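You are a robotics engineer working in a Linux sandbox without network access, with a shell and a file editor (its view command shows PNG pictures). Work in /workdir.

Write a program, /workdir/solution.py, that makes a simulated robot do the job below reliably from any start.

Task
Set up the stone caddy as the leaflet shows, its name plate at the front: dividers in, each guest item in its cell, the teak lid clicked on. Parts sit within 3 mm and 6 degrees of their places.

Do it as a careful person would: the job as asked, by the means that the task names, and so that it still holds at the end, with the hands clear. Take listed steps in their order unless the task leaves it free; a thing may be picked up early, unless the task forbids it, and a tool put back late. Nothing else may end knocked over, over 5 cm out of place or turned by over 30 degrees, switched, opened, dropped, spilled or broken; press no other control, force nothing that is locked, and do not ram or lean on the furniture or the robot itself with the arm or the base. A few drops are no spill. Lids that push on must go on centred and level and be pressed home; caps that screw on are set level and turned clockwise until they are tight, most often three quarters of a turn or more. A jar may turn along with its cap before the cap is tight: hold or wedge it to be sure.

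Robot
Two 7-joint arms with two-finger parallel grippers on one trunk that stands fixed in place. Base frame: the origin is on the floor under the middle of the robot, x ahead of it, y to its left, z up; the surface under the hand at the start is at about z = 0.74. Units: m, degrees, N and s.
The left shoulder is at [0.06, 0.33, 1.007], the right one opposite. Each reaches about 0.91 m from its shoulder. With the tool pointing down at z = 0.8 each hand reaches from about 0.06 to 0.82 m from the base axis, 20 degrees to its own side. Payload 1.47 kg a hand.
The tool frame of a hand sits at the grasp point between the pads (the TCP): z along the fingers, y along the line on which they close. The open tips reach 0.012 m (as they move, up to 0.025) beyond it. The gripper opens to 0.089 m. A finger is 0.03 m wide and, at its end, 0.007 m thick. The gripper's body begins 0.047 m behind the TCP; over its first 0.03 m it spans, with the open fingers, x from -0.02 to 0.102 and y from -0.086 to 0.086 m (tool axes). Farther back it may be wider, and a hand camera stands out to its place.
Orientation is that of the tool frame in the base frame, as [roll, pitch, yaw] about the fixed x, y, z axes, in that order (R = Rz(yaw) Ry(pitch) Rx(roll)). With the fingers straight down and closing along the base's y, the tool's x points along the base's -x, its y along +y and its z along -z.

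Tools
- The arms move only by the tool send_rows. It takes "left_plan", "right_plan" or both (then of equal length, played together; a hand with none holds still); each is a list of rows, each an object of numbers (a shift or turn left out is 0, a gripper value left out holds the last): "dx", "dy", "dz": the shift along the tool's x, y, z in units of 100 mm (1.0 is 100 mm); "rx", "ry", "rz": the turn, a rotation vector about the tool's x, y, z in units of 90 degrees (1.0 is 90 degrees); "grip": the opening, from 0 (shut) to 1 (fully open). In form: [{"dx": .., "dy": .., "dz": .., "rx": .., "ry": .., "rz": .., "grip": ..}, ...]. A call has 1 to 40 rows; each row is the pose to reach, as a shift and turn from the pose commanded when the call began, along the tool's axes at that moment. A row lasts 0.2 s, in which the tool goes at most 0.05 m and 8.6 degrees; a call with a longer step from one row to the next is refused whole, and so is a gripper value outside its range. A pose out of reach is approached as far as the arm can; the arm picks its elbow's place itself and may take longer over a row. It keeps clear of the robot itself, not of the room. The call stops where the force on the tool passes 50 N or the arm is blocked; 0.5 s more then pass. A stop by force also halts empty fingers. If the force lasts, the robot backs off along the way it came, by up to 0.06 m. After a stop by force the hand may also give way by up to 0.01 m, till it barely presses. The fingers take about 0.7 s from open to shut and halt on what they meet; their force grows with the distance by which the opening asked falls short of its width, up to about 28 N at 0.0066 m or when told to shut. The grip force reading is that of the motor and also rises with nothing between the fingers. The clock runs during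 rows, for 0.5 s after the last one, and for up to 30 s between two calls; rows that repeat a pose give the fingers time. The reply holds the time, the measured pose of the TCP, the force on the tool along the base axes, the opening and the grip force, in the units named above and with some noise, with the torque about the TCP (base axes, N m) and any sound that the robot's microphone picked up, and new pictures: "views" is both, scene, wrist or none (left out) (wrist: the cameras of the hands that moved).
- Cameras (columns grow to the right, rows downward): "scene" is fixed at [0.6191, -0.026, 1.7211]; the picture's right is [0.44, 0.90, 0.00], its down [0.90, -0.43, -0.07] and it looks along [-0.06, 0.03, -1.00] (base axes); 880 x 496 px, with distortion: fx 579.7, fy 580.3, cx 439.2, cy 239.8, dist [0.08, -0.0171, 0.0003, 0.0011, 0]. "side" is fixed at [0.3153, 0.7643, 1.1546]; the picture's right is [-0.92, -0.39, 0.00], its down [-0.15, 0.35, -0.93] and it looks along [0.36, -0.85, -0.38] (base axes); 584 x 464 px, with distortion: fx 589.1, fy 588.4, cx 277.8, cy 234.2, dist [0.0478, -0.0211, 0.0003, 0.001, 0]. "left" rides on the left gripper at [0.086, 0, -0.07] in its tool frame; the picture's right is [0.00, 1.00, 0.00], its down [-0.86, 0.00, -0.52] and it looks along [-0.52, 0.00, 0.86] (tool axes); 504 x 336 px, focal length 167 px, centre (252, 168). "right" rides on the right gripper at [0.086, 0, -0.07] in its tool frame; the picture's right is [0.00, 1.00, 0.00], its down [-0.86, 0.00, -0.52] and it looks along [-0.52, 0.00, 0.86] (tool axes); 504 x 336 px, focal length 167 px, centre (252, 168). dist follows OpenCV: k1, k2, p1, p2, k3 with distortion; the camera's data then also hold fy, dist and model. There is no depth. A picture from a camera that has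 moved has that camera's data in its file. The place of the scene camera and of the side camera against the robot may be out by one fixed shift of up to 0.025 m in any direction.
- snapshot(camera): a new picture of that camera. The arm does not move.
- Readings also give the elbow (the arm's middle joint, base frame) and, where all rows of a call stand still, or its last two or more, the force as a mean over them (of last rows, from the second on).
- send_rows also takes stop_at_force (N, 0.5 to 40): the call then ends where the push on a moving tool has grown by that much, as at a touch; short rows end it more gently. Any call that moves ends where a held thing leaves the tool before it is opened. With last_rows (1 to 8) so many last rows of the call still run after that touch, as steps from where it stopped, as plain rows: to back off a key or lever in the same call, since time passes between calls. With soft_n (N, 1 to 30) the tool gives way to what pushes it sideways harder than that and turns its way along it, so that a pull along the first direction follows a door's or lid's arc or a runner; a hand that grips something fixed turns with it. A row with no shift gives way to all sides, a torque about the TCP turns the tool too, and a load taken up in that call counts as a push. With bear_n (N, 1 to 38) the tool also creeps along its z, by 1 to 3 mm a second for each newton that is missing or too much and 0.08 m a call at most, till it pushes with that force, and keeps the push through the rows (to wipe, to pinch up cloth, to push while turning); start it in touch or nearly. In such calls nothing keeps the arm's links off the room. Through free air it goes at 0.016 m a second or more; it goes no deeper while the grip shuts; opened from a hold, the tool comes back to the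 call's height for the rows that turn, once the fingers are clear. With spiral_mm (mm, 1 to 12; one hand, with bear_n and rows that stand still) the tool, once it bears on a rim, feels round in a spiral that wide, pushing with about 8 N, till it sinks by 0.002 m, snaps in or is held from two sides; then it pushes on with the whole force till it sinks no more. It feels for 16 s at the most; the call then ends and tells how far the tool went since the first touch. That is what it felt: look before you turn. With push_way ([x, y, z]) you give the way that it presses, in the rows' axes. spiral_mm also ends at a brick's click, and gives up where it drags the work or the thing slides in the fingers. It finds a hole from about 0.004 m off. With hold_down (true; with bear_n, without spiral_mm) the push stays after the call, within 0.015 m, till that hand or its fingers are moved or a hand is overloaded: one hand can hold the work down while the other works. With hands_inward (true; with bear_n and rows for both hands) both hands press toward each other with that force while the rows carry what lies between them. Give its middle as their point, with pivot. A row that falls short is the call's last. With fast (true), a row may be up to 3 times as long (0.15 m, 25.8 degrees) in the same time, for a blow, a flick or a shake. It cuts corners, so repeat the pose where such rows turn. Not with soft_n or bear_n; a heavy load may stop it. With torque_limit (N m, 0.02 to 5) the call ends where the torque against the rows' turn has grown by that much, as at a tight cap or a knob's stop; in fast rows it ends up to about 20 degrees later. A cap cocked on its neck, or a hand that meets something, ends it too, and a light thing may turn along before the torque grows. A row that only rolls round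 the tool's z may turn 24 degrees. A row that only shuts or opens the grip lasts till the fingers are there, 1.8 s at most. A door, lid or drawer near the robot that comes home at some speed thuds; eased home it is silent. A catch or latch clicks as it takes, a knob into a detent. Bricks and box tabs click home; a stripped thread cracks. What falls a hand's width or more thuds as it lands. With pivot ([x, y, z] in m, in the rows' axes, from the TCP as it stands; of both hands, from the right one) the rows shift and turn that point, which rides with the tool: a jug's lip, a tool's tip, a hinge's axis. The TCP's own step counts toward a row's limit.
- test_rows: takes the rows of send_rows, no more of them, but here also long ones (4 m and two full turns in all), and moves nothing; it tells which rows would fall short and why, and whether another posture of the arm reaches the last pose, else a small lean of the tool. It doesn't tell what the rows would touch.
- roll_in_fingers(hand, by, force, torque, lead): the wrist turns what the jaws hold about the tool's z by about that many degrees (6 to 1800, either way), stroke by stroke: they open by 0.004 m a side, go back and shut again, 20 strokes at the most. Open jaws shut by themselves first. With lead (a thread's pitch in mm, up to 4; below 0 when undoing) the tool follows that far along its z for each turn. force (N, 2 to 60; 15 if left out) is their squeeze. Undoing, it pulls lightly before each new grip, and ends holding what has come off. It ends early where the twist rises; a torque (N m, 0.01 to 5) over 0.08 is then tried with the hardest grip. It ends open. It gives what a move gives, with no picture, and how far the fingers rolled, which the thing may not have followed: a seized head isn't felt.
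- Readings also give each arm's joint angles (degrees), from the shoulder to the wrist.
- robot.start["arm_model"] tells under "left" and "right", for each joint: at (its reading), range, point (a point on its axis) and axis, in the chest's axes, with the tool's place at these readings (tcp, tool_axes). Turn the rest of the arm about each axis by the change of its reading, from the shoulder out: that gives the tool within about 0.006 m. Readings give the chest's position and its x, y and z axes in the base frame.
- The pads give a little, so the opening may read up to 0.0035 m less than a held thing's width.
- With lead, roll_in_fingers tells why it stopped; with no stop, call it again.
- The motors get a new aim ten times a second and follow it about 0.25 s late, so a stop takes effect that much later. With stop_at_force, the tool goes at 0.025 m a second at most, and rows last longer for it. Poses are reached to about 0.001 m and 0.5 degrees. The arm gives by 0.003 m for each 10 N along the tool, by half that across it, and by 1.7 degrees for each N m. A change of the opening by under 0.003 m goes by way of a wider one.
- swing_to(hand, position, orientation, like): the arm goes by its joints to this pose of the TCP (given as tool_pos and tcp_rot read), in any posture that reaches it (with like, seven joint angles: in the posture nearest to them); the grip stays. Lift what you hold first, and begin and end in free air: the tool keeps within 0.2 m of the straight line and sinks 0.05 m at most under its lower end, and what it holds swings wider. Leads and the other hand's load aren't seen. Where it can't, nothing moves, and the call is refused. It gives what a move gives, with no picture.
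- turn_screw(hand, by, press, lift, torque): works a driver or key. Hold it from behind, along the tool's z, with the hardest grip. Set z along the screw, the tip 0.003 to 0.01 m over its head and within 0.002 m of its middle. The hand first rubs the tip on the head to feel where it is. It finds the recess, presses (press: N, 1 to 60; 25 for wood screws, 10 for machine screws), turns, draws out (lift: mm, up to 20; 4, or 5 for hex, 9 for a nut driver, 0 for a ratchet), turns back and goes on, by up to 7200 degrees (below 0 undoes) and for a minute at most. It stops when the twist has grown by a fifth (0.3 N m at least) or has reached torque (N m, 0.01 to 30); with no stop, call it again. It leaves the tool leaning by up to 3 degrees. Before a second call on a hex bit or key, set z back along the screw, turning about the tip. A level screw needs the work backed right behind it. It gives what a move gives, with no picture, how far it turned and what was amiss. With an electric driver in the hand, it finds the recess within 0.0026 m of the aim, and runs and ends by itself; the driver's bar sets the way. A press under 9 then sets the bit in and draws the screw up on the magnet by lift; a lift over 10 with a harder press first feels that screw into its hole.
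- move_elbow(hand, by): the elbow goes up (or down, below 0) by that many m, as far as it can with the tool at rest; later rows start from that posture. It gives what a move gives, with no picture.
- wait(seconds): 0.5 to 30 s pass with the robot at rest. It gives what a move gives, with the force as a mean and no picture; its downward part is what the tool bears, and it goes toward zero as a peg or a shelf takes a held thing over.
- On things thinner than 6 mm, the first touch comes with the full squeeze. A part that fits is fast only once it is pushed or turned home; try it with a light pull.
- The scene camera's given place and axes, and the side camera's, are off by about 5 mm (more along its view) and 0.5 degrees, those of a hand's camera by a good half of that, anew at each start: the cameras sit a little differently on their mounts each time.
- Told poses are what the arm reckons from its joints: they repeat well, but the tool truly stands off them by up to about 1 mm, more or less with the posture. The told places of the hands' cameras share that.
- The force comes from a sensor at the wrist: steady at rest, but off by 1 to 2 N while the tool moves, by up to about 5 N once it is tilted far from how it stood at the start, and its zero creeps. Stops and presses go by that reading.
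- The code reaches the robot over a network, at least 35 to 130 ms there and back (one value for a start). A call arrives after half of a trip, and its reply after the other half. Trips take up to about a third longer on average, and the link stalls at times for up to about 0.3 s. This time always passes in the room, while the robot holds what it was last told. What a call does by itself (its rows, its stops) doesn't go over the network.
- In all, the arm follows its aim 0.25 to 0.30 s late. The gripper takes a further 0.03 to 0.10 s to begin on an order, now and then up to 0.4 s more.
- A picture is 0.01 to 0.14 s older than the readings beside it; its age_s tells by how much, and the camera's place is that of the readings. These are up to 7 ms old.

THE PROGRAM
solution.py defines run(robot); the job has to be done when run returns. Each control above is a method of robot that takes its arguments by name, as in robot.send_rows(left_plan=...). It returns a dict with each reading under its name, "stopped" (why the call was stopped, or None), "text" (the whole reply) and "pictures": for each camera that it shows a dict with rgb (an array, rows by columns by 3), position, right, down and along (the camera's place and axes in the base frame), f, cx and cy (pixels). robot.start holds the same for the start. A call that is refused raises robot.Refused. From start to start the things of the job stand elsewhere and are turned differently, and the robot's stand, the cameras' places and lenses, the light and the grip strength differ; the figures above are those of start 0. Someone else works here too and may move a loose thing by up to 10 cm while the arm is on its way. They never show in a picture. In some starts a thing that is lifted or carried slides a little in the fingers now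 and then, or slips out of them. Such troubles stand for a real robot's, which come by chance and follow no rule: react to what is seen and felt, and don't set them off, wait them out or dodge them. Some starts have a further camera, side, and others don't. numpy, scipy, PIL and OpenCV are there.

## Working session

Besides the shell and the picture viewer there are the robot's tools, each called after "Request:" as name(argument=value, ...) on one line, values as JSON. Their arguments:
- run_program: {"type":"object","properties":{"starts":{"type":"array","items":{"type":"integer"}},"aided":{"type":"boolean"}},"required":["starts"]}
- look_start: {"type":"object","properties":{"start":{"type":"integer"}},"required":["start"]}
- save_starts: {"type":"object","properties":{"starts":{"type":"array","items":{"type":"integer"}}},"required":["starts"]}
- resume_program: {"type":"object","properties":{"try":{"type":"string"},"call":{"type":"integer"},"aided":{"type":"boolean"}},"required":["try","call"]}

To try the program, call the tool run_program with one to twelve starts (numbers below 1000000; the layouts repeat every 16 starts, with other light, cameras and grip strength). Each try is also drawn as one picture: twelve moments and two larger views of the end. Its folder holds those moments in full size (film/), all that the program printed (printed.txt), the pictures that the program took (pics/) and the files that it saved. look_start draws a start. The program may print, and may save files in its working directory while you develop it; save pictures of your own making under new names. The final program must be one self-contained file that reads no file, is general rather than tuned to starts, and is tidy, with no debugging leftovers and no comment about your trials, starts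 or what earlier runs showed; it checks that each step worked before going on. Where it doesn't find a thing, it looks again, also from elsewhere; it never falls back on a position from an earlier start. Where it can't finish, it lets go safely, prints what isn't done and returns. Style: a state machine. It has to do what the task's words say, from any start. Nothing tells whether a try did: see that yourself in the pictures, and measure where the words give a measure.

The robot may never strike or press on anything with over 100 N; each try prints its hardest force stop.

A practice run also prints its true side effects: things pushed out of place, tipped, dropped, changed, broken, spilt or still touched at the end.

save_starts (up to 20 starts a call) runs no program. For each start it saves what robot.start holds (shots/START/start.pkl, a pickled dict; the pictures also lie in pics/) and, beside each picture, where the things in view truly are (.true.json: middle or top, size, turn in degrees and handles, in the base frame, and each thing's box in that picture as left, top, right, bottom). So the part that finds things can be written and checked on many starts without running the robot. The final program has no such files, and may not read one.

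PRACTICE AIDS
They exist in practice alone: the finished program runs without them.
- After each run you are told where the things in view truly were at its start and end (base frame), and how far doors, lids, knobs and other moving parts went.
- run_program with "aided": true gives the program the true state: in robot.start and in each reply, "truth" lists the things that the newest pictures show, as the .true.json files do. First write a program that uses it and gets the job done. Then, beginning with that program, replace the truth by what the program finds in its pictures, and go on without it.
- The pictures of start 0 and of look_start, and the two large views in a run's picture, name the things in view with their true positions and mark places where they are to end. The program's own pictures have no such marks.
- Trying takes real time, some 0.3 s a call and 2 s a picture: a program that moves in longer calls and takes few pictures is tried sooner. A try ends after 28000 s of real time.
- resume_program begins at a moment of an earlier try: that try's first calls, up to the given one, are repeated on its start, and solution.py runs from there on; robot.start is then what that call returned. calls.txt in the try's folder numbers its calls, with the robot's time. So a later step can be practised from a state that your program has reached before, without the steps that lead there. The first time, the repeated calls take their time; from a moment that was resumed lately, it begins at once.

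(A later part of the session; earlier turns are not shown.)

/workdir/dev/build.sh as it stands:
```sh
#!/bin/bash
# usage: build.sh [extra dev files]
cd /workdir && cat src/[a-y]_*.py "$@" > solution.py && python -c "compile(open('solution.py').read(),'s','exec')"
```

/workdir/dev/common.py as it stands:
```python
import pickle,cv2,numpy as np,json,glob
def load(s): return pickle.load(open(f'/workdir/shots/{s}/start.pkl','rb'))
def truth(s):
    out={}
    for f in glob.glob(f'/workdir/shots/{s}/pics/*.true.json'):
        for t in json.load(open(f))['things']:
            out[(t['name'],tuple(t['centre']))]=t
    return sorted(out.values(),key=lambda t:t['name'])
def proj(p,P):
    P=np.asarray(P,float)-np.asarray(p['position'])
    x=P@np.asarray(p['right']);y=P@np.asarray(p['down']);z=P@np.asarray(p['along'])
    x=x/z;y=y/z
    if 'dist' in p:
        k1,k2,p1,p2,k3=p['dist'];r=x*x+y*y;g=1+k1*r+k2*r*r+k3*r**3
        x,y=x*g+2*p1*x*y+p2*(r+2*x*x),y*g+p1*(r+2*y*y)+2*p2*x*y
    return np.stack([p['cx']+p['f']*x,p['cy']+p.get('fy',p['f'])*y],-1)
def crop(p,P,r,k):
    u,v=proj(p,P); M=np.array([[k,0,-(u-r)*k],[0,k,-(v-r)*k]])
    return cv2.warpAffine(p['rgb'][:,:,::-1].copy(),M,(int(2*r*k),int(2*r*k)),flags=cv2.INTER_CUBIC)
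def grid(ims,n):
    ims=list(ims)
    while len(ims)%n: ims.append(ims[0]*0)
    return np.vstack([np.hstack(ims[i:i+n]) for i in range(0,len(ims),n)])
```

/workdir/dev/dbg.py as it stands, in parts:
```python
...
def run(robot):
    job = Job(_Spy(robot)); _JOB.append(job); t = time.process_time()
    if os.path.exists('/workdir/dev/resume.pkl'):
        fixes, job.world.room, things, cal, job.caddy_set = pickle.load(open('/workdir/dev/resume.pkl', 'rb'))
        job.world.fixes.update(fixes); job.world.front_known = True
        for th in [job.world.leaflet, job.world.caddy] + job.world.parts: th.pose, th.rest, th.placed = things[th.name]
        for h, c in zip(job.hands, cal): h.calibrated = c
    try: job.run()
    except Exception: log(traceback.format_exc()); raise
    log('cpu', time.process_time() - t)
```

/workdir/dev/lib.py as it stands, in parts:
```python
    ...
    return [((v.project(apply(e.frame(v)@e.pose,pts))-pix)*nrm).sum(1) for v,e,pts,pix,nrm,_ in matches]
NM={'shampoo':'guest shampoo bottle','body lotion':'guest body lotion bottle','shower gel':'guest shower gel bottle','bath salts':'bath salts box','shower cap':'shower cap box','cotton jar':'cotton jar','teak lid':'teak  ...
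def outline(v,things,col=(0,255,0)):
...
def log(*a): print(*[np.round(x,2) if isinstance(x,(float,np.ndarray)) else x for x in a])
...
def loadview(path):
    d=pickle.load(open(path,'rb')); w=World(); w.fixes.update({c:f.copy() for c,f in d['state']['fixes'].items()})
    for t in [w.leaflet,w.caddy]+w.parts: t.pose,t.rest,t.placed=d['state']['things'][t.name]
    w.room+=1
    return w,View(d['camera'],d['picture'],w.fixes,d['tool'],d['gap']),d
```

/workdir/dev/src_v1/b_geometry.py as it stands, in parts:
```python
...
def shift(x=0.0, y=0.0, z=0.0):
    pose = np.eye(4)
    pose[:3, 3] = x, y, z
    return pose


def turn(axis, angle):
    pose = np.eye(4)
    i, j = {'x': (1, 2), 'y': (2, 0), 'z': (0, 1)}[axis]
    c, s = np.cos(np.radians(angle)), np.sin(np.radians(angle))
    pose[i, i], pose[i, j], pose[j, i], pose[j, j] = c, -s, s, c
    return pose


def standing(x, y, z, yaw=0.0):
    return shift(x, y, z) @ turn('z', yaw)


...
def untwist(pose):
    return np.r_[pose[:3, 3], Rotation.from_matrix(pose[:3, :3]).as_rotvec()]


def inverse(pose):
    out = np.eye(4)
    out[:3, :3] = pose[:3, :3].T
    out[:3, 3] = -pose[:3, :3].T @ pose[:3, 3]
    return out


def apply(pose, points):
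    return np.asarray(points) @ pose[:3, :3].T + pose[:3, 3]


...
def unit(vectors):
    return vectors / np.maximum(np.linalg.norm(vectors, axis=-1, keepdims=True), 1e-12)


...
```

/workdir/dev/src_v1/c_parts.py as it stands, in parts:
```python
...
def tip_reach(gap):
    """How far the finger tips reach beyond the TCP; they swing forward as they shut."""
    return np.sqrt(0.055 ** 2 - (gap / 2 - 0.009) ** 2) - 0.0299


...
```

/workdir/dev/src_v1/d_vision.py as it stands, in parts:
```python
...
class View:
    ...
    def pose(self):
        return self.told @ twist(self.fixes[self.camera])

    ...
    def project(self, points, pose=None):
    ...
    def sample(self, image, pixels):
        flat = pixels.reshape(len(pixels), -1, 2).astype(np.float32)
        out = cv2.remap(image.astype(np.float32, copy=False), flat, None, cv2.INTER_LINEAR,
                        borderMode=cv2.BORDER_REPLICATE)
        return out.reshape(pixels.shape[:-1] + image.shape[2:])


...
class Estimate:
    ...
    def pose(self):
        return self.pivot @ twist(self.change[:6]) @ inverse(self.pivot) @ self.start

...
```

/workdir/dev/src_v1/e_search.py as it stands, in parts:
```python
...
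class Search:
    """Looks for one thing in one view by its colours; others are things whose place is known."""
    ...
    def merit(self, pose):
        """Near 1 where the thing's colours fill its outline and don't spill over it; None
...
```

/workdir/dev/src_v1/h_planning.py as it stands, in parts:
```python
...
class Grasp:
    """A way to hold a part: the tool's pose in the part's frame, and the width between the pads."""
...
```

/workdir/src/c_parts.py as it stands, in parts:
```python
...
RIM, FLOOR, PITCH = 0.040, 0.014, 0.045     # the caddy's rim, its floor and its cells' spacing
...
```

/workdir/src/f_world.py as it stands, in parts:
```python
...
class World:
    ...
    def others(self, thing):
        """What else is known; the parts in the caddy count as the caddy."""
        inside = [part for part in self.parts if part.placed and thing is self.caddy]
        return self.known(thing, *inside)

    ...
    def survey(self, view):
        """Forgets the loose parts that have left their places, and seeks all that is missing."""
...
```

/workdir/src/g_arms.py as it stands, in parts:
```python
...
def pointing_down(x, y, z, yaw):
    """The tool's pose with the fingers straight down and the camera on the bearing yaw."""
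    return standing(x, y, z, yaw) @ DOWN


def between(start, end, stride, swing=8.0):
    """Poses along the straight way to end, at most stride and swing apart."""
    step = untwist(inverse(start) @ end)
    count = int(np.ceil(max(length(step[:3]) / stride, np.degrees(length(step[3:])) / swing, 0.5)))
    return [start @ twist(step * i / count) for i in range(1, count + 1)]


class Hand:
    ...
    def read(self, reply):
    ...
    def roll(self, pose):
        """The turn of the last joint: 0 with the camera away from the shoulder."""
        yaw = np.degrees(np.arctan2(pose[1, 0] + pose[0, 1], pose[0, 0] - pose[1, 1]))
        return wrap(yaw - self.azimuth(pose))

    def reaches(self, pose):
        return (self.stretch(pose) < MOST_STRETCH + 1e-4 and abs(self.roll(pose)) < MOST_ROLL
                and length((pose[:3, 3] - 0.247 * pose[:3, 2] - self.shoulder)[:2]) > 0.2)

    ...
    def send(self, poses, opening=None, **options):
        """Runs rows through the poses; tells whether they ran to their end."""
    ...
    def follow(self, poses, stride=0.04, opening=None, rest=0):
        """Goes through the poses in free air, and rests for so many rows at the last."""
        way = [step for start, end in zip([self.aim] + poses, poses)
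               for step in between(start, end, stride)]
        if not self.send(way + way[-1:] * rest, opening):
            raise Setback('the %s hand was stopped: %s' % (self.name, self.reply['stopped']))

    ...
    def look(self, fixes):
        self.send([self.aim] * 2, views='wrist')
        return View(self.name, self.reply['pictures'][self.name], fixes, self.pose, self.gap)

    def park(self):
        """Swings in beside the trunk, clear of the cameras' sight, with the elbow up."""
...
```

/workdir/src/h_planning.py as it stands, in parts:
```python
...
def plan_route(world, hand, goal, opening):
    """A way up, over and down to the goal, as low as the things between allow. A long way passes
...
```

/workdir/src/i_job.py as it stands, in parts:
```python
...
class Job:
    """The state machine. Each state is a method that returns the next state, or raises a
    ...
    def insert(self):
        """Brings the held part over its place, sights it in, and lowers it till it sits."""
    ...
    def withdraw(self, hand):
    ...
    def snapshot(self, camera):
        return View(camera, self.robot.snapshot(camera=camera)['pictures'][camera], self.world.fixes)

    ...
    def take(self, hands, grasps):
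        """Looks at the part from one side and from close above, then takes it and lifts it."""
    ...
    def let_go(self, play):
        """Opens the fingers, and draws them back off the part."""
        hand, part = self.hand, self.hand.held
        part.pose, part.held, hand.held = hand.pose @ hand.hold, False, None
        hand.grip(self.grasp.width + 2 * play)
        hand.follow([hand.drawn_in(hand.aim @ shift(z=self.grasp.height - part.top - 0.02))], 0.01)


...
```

View /tmp/o.png

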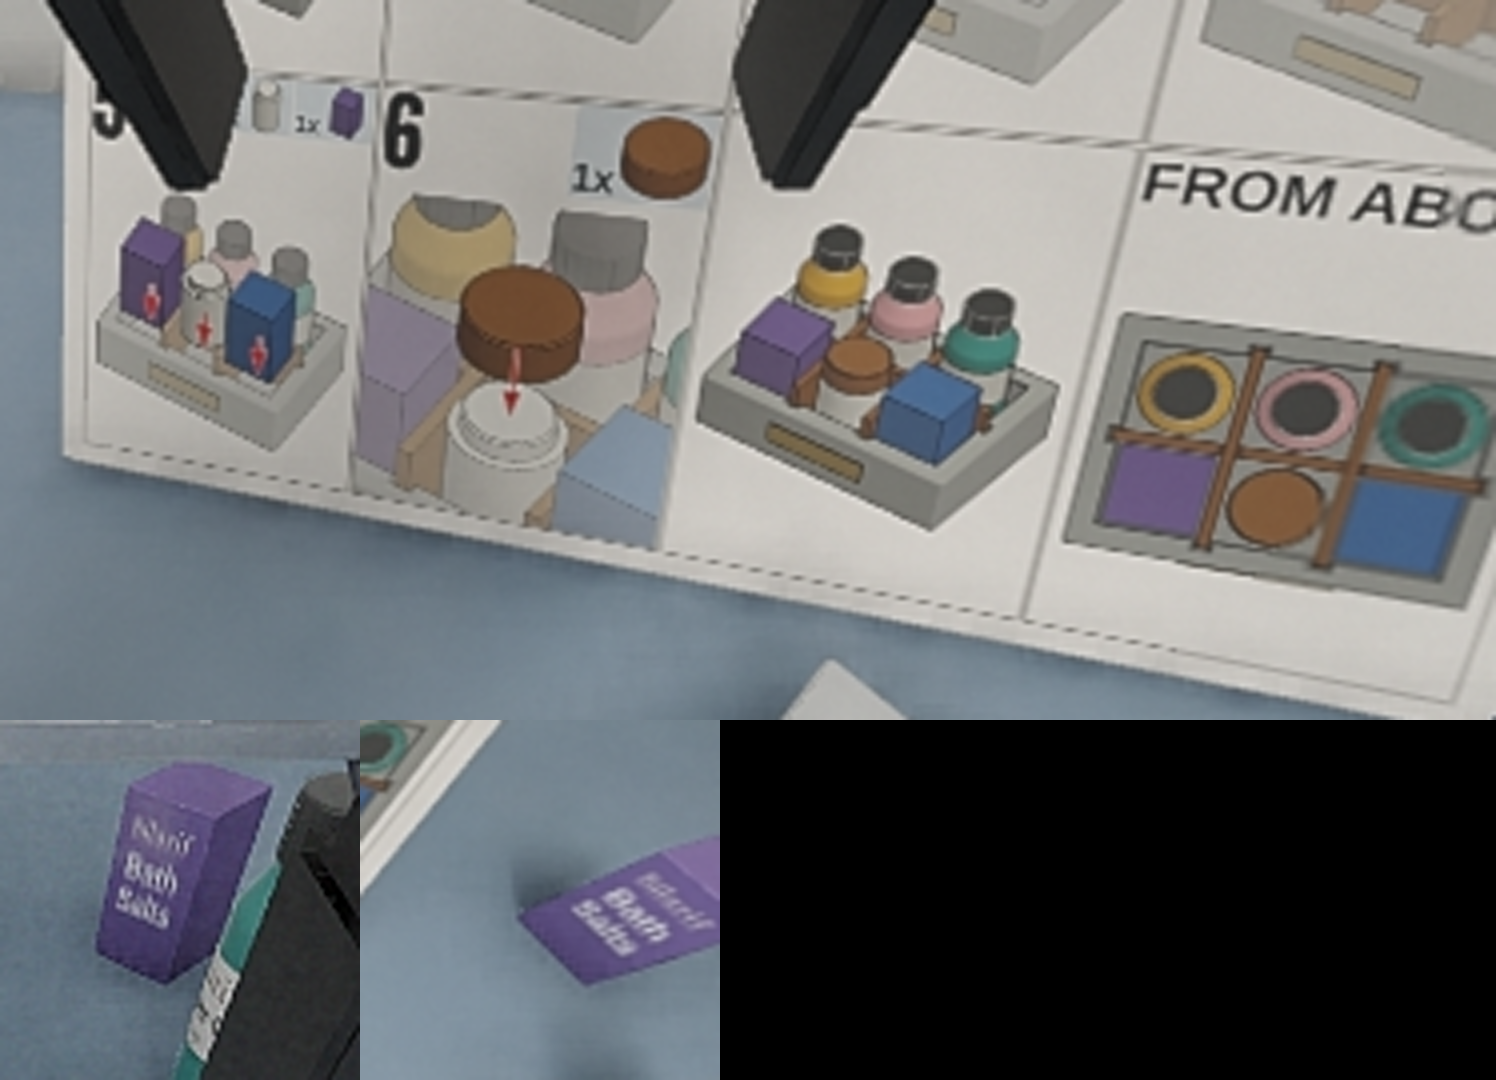

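```bash
cd /workdir; sed -n 1,60p runs/021_start5/log.txt | grep -v "find scene\|merit" | cut -c1-170; grep -A14 "lost the wall" runs/021_start5/log.txt | grep -v merit| cut -c1-170; ls runs/021_start5/fits | head -12; for s in 1 2 3 4 6 7 8; do grep "caddy False" runs/021_start$s/log.txt | cut -c1-70| tr '\n' '|'; echo; done
```

```text
0 #0 > survey None left
15 #5 > read_plate None left
36 #9 caddy False [0.87 -17.33] 243 448 -0.98 [0.00 0.00 0.00] [0.00 0.00 0.00]
122 #41   EXC Setback('the fingers lost the wall of the caddy')
122 #41 > recover None right
122 #41 > survey None right
128 #44   TRUE caddy [78.40 8.97 -0.06] tilt 0
128 #44 find scene caddy upright 0.93 1.00 [702.11 77.95 740.02]
128 #44 find scene caddy upright 0.53 0.05 [189.49 -268.49 740.00]
128 #44 > choose None right
128 #44 > slide None right
139 #47 caddy False [-6.11 4.30] 188 308 -0.47 [0.00 0.00 0.00] [0.00 0.00 0.00]
150 #53 > survey None right
009_1.jpg
018_2.jpg
021_3.jpg
036_4.jpg
047_5.jpg
066_6.jpg
069_7.jpg
072_8.jpg
080_10.jpg
080_9.jpg
091_11.jpg
097_12.jpg
32 #8 caddy False [7.66 8.52] 341 394 -0.51 [0.00 0.00 0.00] [0.00 0.0|60 #14 caddy False [-0.80 -4.27] 290 393 -0.73 [0.00 0.00 0.00] [0.00 |
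32 #8 caddy False [1.29 -8.58] 436 448 0.37 [0.00 0.00 0.00] [0.00 0.0|115 #36 caddy False [-1.37 0.54] 397 418 0.72 [0.00 0.00 0.00] [0.00 0|
29 #8 caddy False [5.41 -3.41] 422 448 0.46 [0.00 0.00 0.00] [0.00 0.0|56 #14 caddy False [-3.09 -2.59] 352 391 0.61 [0.00 0.00 0.00] [0.00 0|
35 #8 caddy False [2.97 5.78] 435 440 0.01 [0.00 0.00 0.00] [0.00 0.00|65 #15 caddy False [-0.89 -0.67] 355 385 -0.24 [0.00 0.00 0.00] [0.00 |
38 #9 caddy False [1.61 -2.53] 332 333 -0.05 [0.00 0.00 0.00] [0.00 0.|112 #34 caddy False [-0.74 -0.07] 347 349 0.16 [0.00 0.00 0.00] [0.00 |
33 #8 caddy False [-9.78 -0.05] 251 371 1.04 [0.00 0.00 0.00] [0.00 0.|62 #15 caddy False [-0.71 -5.11] 197 350 0.50 [0.00 0.00 0.00] [0.00 0|
32 #8 caddy False [-4.19 -6.89] 406 410 -0.07 [0.00 0.00 0.00] [0.00 0|60 #14 caddy False [-2.54 1.50] 345 350 -0.16 [0.00 0.00 0.00] [0.00 0|
```

```bash
cd /workdir; cat > /tmp/b.py <<'E'
import cv2,numpy as np,glob
ims=[cv2.imread(f) for f in ('runs/021_start5/fits/009_1.jpg','runs/021_start5/fits/036_4.jpg',glob.glob('runs/021_start7/fits/015_*.jpg')[0])]
cv2.imwrite('/tmp/o.png',np.hstack(ims))
E
python3 /tmp/b.py; sed -n 34,44p runs/021_start5/calls.txt; for s in 1 2 3 4 5 6 7 8; do grep "caddy True" runs/021_start$s/log.txt | cut -c1-120; done; grep -h "plate" runs/021_start*/log.txt | grep -v read | awk '{printf "%s/%s ", $4,$5}'
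```

```text
34 112.3 s send_rows
35 114.4 s send_rows
36 115.4 s send_rows
37 116.7 s send_rows
38 118.7 s send_rows
39 119.7 s send_rows
40 120.7 s send_rows
41 121.7 s send_rows
42 126.0 s send_rows
43 128.3 s swing_to
44 128.4 s snapshot
104 #33 caddy True [0.18 2.86] 1320 1353 -0.09 [1.04 2.28 -4.53] [0.13 -0.01 -0.12]
293 #124 caddy True [0.30 -0.23] 1253 1343 -0.07 [-0.80 -1.74 -3.64] [-0.14 -0.06 -0.02]
163 #56 caddy True [2.28 0.12] 1439 1501 0.03 [3.26 -2.87 -0.88] [0.04 -0.15 -0.16]
464 #194 caddy True [0.74 0.20] 1143 1202 -0.08 [-0.08 0.92 -0.40] [0.23 0.08 0.04]
99 #33 caddy True [-1.26 2.12] 1350 1427 -0.12 [0.08 -0.62 -3.33] [0.09 -0.26 -0.15]
297 #134 caddy True [2.32 -0.58] 1172 1273 -0.07 [1.02 -2.74 0.86] [-0.16 0.06 -0.05]
116 #35 caddy True [-0.11 0.64] 1379 1402 -0.04 [-1.27 -0.19 -0.54] [0.24 0.14 0.06]
350 #146 caddy True [0.41 0.10] 1211 1274 -0.08 [-1.36 0.00 -5.08] [0.37 -0.12 0.05]
185 #66 caddy True [-0.26 1.52] 1392 1450 -0.09 [1.27 1.03 -4.52] [0.26 0.25 0.22]
368 #153 caddy True [-0.03 0.92] 1219 1291 -0.03 [-1.71 -1.77 -5.06] [0.19 -0.29 -0.13]
157 #53 caddy True [-0.78 1.05] 1405 1441 0.01 [0.86 -0.30 -0.05] [0.02 -0.04 -0.04]
403 #168 caddy True [1.16 0.03] 1124 1216 -0.09 [0.02 -1.80 3.08] [-0.00 -0.35 0.24]
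107 #34 caddy True [0.16 3.99] 1441 1561 -0.04 [0.26 -4.43 0.61] [0.10 -0.25 -0.05]
394 #173 caddy True [0.92 0.04] 1076 1138 -0.02 [-0.05 -2.83 -2.99] [0.11 -0.09 0.48]
101 #32 caddy True [-0.41 1.57] 1249 1289 -0.01 [0.66 0.10 -0.05] [-0.01 0.21 0.08]
1.00/0.38 1.00/0.00 1.00/0.15 1.00/0.41 1.00/0.00 1.00/0.46 1.00/0.34 1.00/0.32 1.00/0.00 1.00/0.11 1.00/0.44 
```

View /tmp/o.png

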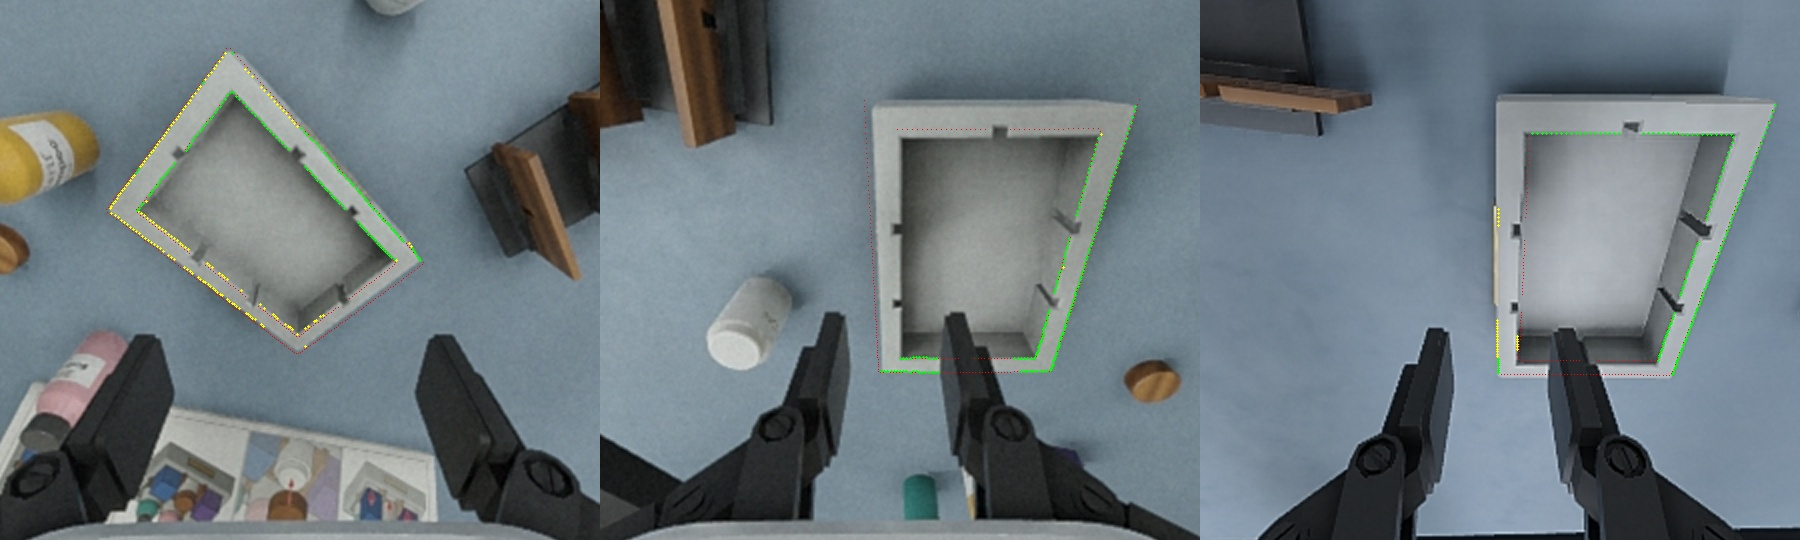

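```bash
cd /workdir; cat > /tmp/b.py <<'E'
import sys; sys.path.insert(0,'/workdir/dev')
from lib import *
rows=[]
for name in ('bath salts','shower cap'):
  tiles=[]
  for s in (1,3,4,5,6,7,8):
    ns=[int(l.split()[1][1:]) for l in open('runs/021_start%d/log.txt'%s) if ' refine '+name in l]
    w,v,d=loadview('runs/021_start%d/views/%03d.pkl'%(s,ns[-1]))
    p=[p for p in w.parts if p.name==name][0]
    best=[]
    for n in ns[-2:]:
        _,v,d=loadview('runs/021_start%d/views/%03d.pkl'%(s,n))
        for k in range(4):
            P=p.pose@turn('z',90*k)
            c=unit(v.pose[:3,3]-p.middle)@P[:3,0]
            g=np.stack(np.meshgrid([.0184],np.arange(-.018,.018,.0003),np.arange(.058,0,-.0003),indexing='ij'),-1)[0].transpose(1,0,2)
            im=v.sample(v.rgb,v.project(apply(P,g)))
            if c>.25: best.append((c,cv2.putText(np.ascontiguousarray(im[:,:,::-1].clip(0,255).astype(np.uint8)),'%.2f'%c,(2,188),0,.4,(0,255,255))))
    tiles+=[b[1] for b in sorted(best,key=lambda b:-b[0])[:2]]
  tiles=(tiles+[tiles[0]*0]*14)[:13]
  rows.append(np.hstack(tiles))
cv2.imwrite('/tmp/o.png',np.vstack(rows))
for s in (1,3,4,5,6,7,8):
    fs=sorted(glob.glob('runs/021_start%d/views/[0-9]*.pkl'%s))
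    f=[f for f in fs if pickle.load(open(f,'rb'))['camera']=='scene'][-1]
    w,v,d=loadview(f)
    print(s,[None if p.pose is None else (lambda m:m and round(m,2))(Search(v,p,w.others(p)).merit(p.pose)) for p in w.parts],
      [None if p.pose is None else (lambda m:m and round(m,2))(Search(v,p,[]).merit(p.pose)) for p in w.parts])
E
python3 /tmp/b.py
```

```text
1 [None, None, None, None, None, None, None, None, None, None] [0.07, 0.35, 0.51, 0.73, 0.88, 0.79, 0.78, 0.66, -0.08, 0.58]
3 [None, None, None, None, None, None, None, None, None, None] [-0.09, 0.24, 0.05, 0.68, 0.9, 0.76, 0.73, 0.81, -0.52, 0.73]
4 [None, None, None, None, None, None, None, None, None, None] [0.09, 0.3, -0.06, 0.57, 0.83, 0.82, 0.67, 0.73, -0.11, 0.63]
5 [None, None, None, None, None, None, None, None, None, None] [0.1, 0.29, 0.22, 0.67, 0.75, 0.72, 0.64, 0.58, -0.14, 0.62]
6 [None, None, None, None, None, None, None, None, None, 0.86] [-0.05, 0.2, 0.27, 0.78, 0.85, 0.74, 0.71, 0.58, 0.58, 0.86]
7 [None, None, None, None, None, None, None, None, None, 0.67] [0.09, -0.01, 0.03, 0.53, 0.82, 0.55, 0.81, 0.64, 0.29, 0.67]
8 [None, None, None, None, None, None, None, None, None, None] [0.01, 0.38, 0.46, 0.64, 0.81, 0.67, 0.74, 0.63, 0.53, None]
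```

View /tmp/o.png

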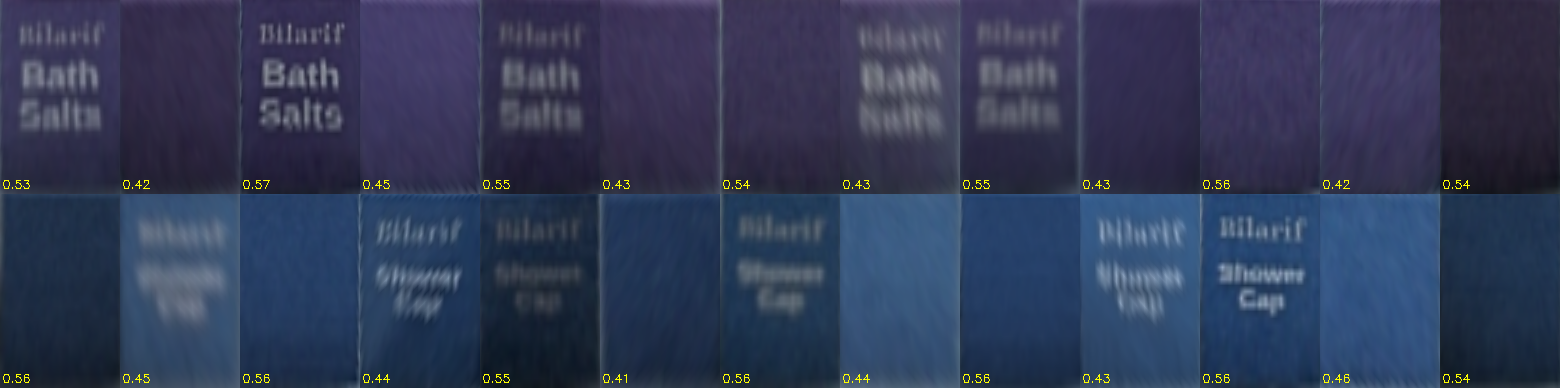

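```bash
cd /workdir; cat > dev/e_x.py <<'E'

def log(*a): pass
def run(robot):
    job = Job(robot); L, R = job.hands; w = job.world
    P = lambda *a: print(*[np.round(x, 2) if isinstance(x, (float, np.ndarray)) else x for x in a])
    job.survey()
    # out of reach
    L.follow([pointing_down(0.55, 0.3, 1.0, 90)])
    ok = L.send(between(L.aim, pointing_down(0.85, 0.3, 1.0, 90), 0.04)); P(ok, L.pose[:3, 3] * 1000, L.reply['stopped'], L.reply['text'][:400])
    r = robot.send_rows(left_plan=[{'dy': -0.3}] * 2); L.read(r); P(L.pose[:3, 3] * 1000, r['stopped'])
    r = robot.send_rows(left_plan=[{'dy': 0.3}] * 2); L.read(r); P(L.pose[:3, 3] * 1000, r['stopped'])
    L.aim = L.pose; L.park()
    # meeting
    head = Grasp(0.021, 0.005, False, -PITCH / 2).pose
    for giver, taker in ((L, R), (R, L)):
      for cam in (0, 180):
        best = None
        for face in (90, -90):
          for yaw in range(0, 360, 15):
            A = shift(0.031, 0, 0.02) @ turn('x', face) @ turn('z', cam) @ shift(z=0.0015 - tip_reach(0.04))
            for t in (45, -45):
                D = standing(0.52, 0, 0.93, yaw) @ turn('x', t)
                a, b = D @ A, D @ head
                if a[2, 2] < -0.5 and giver.reaches(a) and taker.reaches(b) and a[1, 2] * giver.side < -0.5:
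                    c = max(abs(giver.roll(a)), abs(taker.roll(b)))
                    if best is None or c < best[0]: best = c, a, b, yaw
        c, a, b, yaw = best
        P(giver.name, cam, 'yaw', yaw, 'rolls', giver.roll(a), taker.roll(b))
        try:
            giver.follow(plan_route(w, giver, a, 0.04), opening=0.04, rest=1)
            P('  giver', untwist(inverse(a) @ giver.pose) * 1000, giver.reply[giver.name + '_joint angles'])
            taker.follow(plan_route(w, taker, b @ shift(z=-0.08), 0.03), opening=0.03, rest=1)
            taker.send(between(taker.aim, b, 0.01), views='both')
            P('  taker', untwist(inverse(b) @ taker.pose) * 1000, taker.reply[taker.name + '_joint angles'], taker.reply['stopped'], taker.load[0])
            giver.read(taker.reply); P('  giver', untwist(inverse(a) @ giver.pose) * 1000)
        except (Setback, robot.Refused) as e: P('  EXC', e)
        for h in (taker, giver):
            try: h.follow([h.aim @ shift(z=-0.08)]); job.withdraw(h)
            except (Setback, robot.Refused) as e: P('  EXC2', e)
    # firm grip on a bottle
    job.scene = job.snapshot('scene'); w.survey(job.scene)
    job.part = w.parts[4]
    job.take(job.hands, [Grasp(0.042, 0.036)])
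    P('bottle', job.hand.gap * 1000, job.hand.reply[job.hand.name + '_grip_force'])
    robot.wait(seconds=5)
    job.hand.follow([shift(z=-0.014) @ job.hand.aim], 0.005); job.let_go(0.008); job.hand.look(w.fixes)
E
dev/build.sh dev/e_x.py
```

```text
(no output)
```

Request:
run_program(starts=[7], aided=true)

```text
start 7: the program ran to its end; ended at 160 s after 61 calls; force stops 0; side effects: none; picture: runs/023_start7/film.png
truly, at the start (base frame, m): stone caddy middle [0.586, 0.118, 0.76], turned 176.0 degrees; long divider middle [0.681, 0.294, 0.766], turned -100.0 degrees; short divider middle [0.725, 0.286, 0.766], turned -100.0 degrees; short divider middle [0.769, 0.278, 0.766], turned -100.0 degrees; guest shampoo bottle middle [0.721, 0.02, 0.786], turned -97.0 degrees; guest body lotion bottle middle [0.592, -0.175, 0.786], turned -20.0 degrees; guest shower gel bottle middle [0.614, -0.028, 0.786], turned 86.0 degrees; bath salts box middle [0.538, -0.049, 0.769], turned 4.0 degrees; shower cap box middle [0.556, -0.338, 0.769], turned 86.0 degrees; cotton jar middle [0.739, -0.141, 0.766], turned -68.0 degrees; teak lid middle [0.523, -0.183, 0.747], turned -91.0 degrees; divider stand middle [0.725, 0.286, 0.748], turned -100.0 degrees
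truly, at the end (base frame, m): stone caddy middle [0.586, 0.118, 0.76], turned 176.0 degrees; long divider middle [0.681, 0.294, 0.766], turned -100.0 degrees; short divider middle [0.725, 0.286, 0.766], turned -100.0 degrees; short divider middle [0.769, 0.278, 0.766], turned -100.0 degrees; guest shampoo bottle middle [0.721, 0.02, 0.786], turned -97.0 degrees; guest body lotion bottle middle [0.593, -0.179, 0.786], turned -19.0 degrees; guest shower gel bottle middle [0.614, -0.028, 0.786], turned 86.0 degrees; bath salts box middle [0.538, -0.049, 0.769], turned 4.0 degrees; shower cap box middle [0.556, -0.338, 0.769], turned 86.0 degrees; cotton jar middle [0.739, -0.141, 0.766], turned -68.0 degrees; teak lid middle [0.523, -0.183, 0.747], turned -91.0 degrees; leaflet middle [0.915, -0.02, 0.873], turned -85.0 degrees
False [738.2 301.4 998.5] None t: 25.8
left_tool_pos: [0.7382, 0.3014, 0.9985]
left_tcp_rot: [-179.9, 0.0, 90.3]
left_force: [0.1, 0.9, 0.1]
left_wrist_torque: [-0.15, 0.03, -0.01]
left_finger_gap: 0.0889
left_grip_force: 0.0
left_joint angles: [-0.5, 58.4, 13.6, 23.2, -11.6, 99.1, 95.2]
left_elbow: [0.336, 0.32, 1.117]
left hand out of reach, approached as far as the arm can: row 6 (row 6: the arm is stretched; short by 0.037 
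[708.3 301.1 998.8] None
[738.5 300.8 997.9] None
left 0 yaw 0 rolls 33.76 -34.23
  giver [-0.8   1.85 -0.07 -0.    1.23  1.23] [22.3, 14.1, -0.4, 110.4, 56.7, 51.8, -13.5]
  taker [-0.6   0.   -0.39  0.   -1.23  1.23] [31.5, 3.4, -11.0, 123.5, 58.4, 51.9, -17.0] None [ 0.2 -0.1 -0.5]
  giver [-0.7   2.06 -0.28 -0.    1.23  1.23]
left 180 yaw 45 rolls -102.45 13.05
  giver [ 0.52 -0.7  -0.51  0.   -1.23  3.7 ] [61.4, 3.2, -24.4, 129.9, 69.9, 6.9, -164.7]
  taker [ 0.44  2.51 -0.78 -1.74  2.46  4.94] [22.7, 32.3, -10.0, 80.3, 42.3, 95.0, -38.5] None [ 0.4 -0.1 -0.1]
  giver [ 0.95 -0.56 -0.37 -1.74 -1.24  3.7 ]
right 0 yaw 0 rolls -33.76 34.23
  giver [ 0.    1.4   1.35 -3.49 -0.    2.47] [21.0, 14.4, 0.9, 110.4, 56.3, 51.5, -13.5]
  taker [-0.3  -1.56  2.02  3.49 -2.47 -2.46] [30.8, 3.7, -10.1, 123.5, 58.4, 51.6, -16.9] None [0.5 1.6 0.9]
  giver [ 0.1   1.33  1.13 -3.49  1.23  1.24]
right 180 yaw 225 rolls 10.07 -102.27
  giver [-0.18  1.07  1.26 -3.49 -3.71  3.7 ] [27.5, 27.9, -12.1, 87.8, 43.3, 91.8, -38.7]
  taker [ 0.44 -0.08 -0.17  3.49  2.47  2.46] [107.4, -13.7, -76.2, 143.8, -0.7, -4.0, -108.3] None [0.3 1.7 0.1]
  giver [-0.25  0.91  0.99 -3.49 -3.71  3.7 ]
bottle 35.1 27.7
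```

```bash
cd /workdir; ls runs/023_start7/pics | grep png | tr '\n' ' '; cat > /tmp/b.py <<'E'
import cv2,numpy as np,glob
fs=sorted(glob.glob('runs/023_start7/pics/*.png'))
n=sorted({f.split('/')[-1][:3] for f in fs if f.endswith('side.png')})[1]
ims=[cv2.imread('runs/023_start7/pics/%s_%s.png'%(n,c)) for c in ('left','right','side')]
ims=[cv2.resize(i,(int(i.shape[1]*336/i.shape[0]),336)) for i in ims if i is not None]
cv2.imwrite('/tmp/o.png',np.hstack(ims))
E
python3 /tmp/b.py
```

```text
000_left.png 000_right.png 000_scene.png 000_side.png 007_scene.png 020_right.png 020_scene.png 032_right.png 032_scene.png 043_left.png 043_scene.png 055_left.png 055_scene.png 061_scene.png 065_right.png 068_right.png 081_right.png Traceback (most recent call last):
  File "/tmp/b.py", line 3, in <module>
    n=sorted({f.split('/')[-1][:3] for f in fs if f.endswith('side.png')})[1]
      ~~~~~~~~~~~~~~~~~~~~~~~~~~~~~~~~~~~~~~~~~~~~~~~~~~~~~~~~~~~~~~~~~~~~^^^
IndexError: list index out of range
```

View /tmp/o.png

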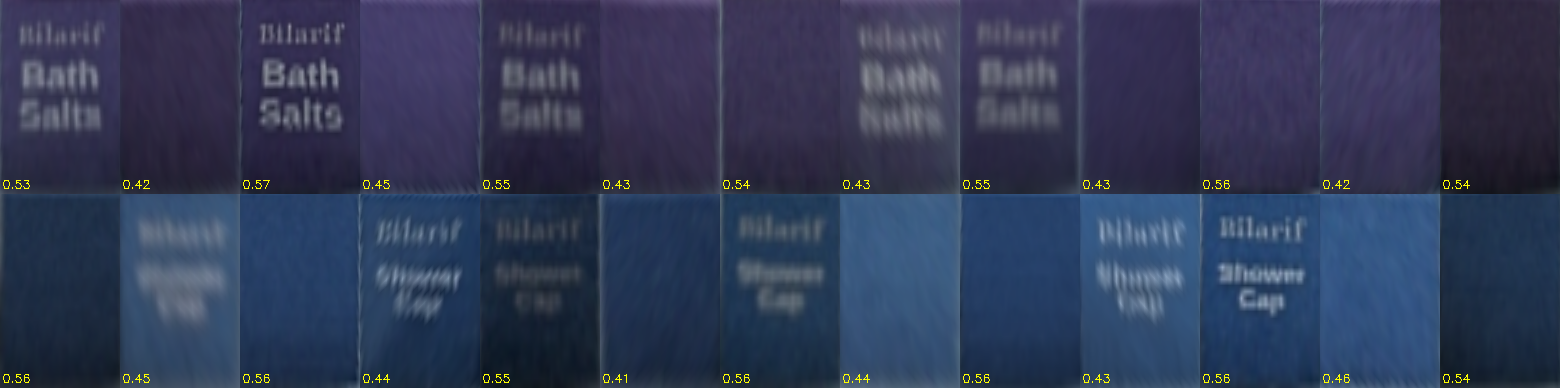

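```bash
cd /workdir; cat > /tmp/b.py <<'E'
import cv2,numpy as np
a=cv2.imread('runs/023_start7/pics/020_right.png'); b=cv2.imread('runs/023_start7/pics/020_scene.png')
cv2.imwrite('/tmp/o.png',np.hstack([a,cv2.resize(b,(596,336))]))
E
python3 /tmp/b.py
```

```text
(no output)
```

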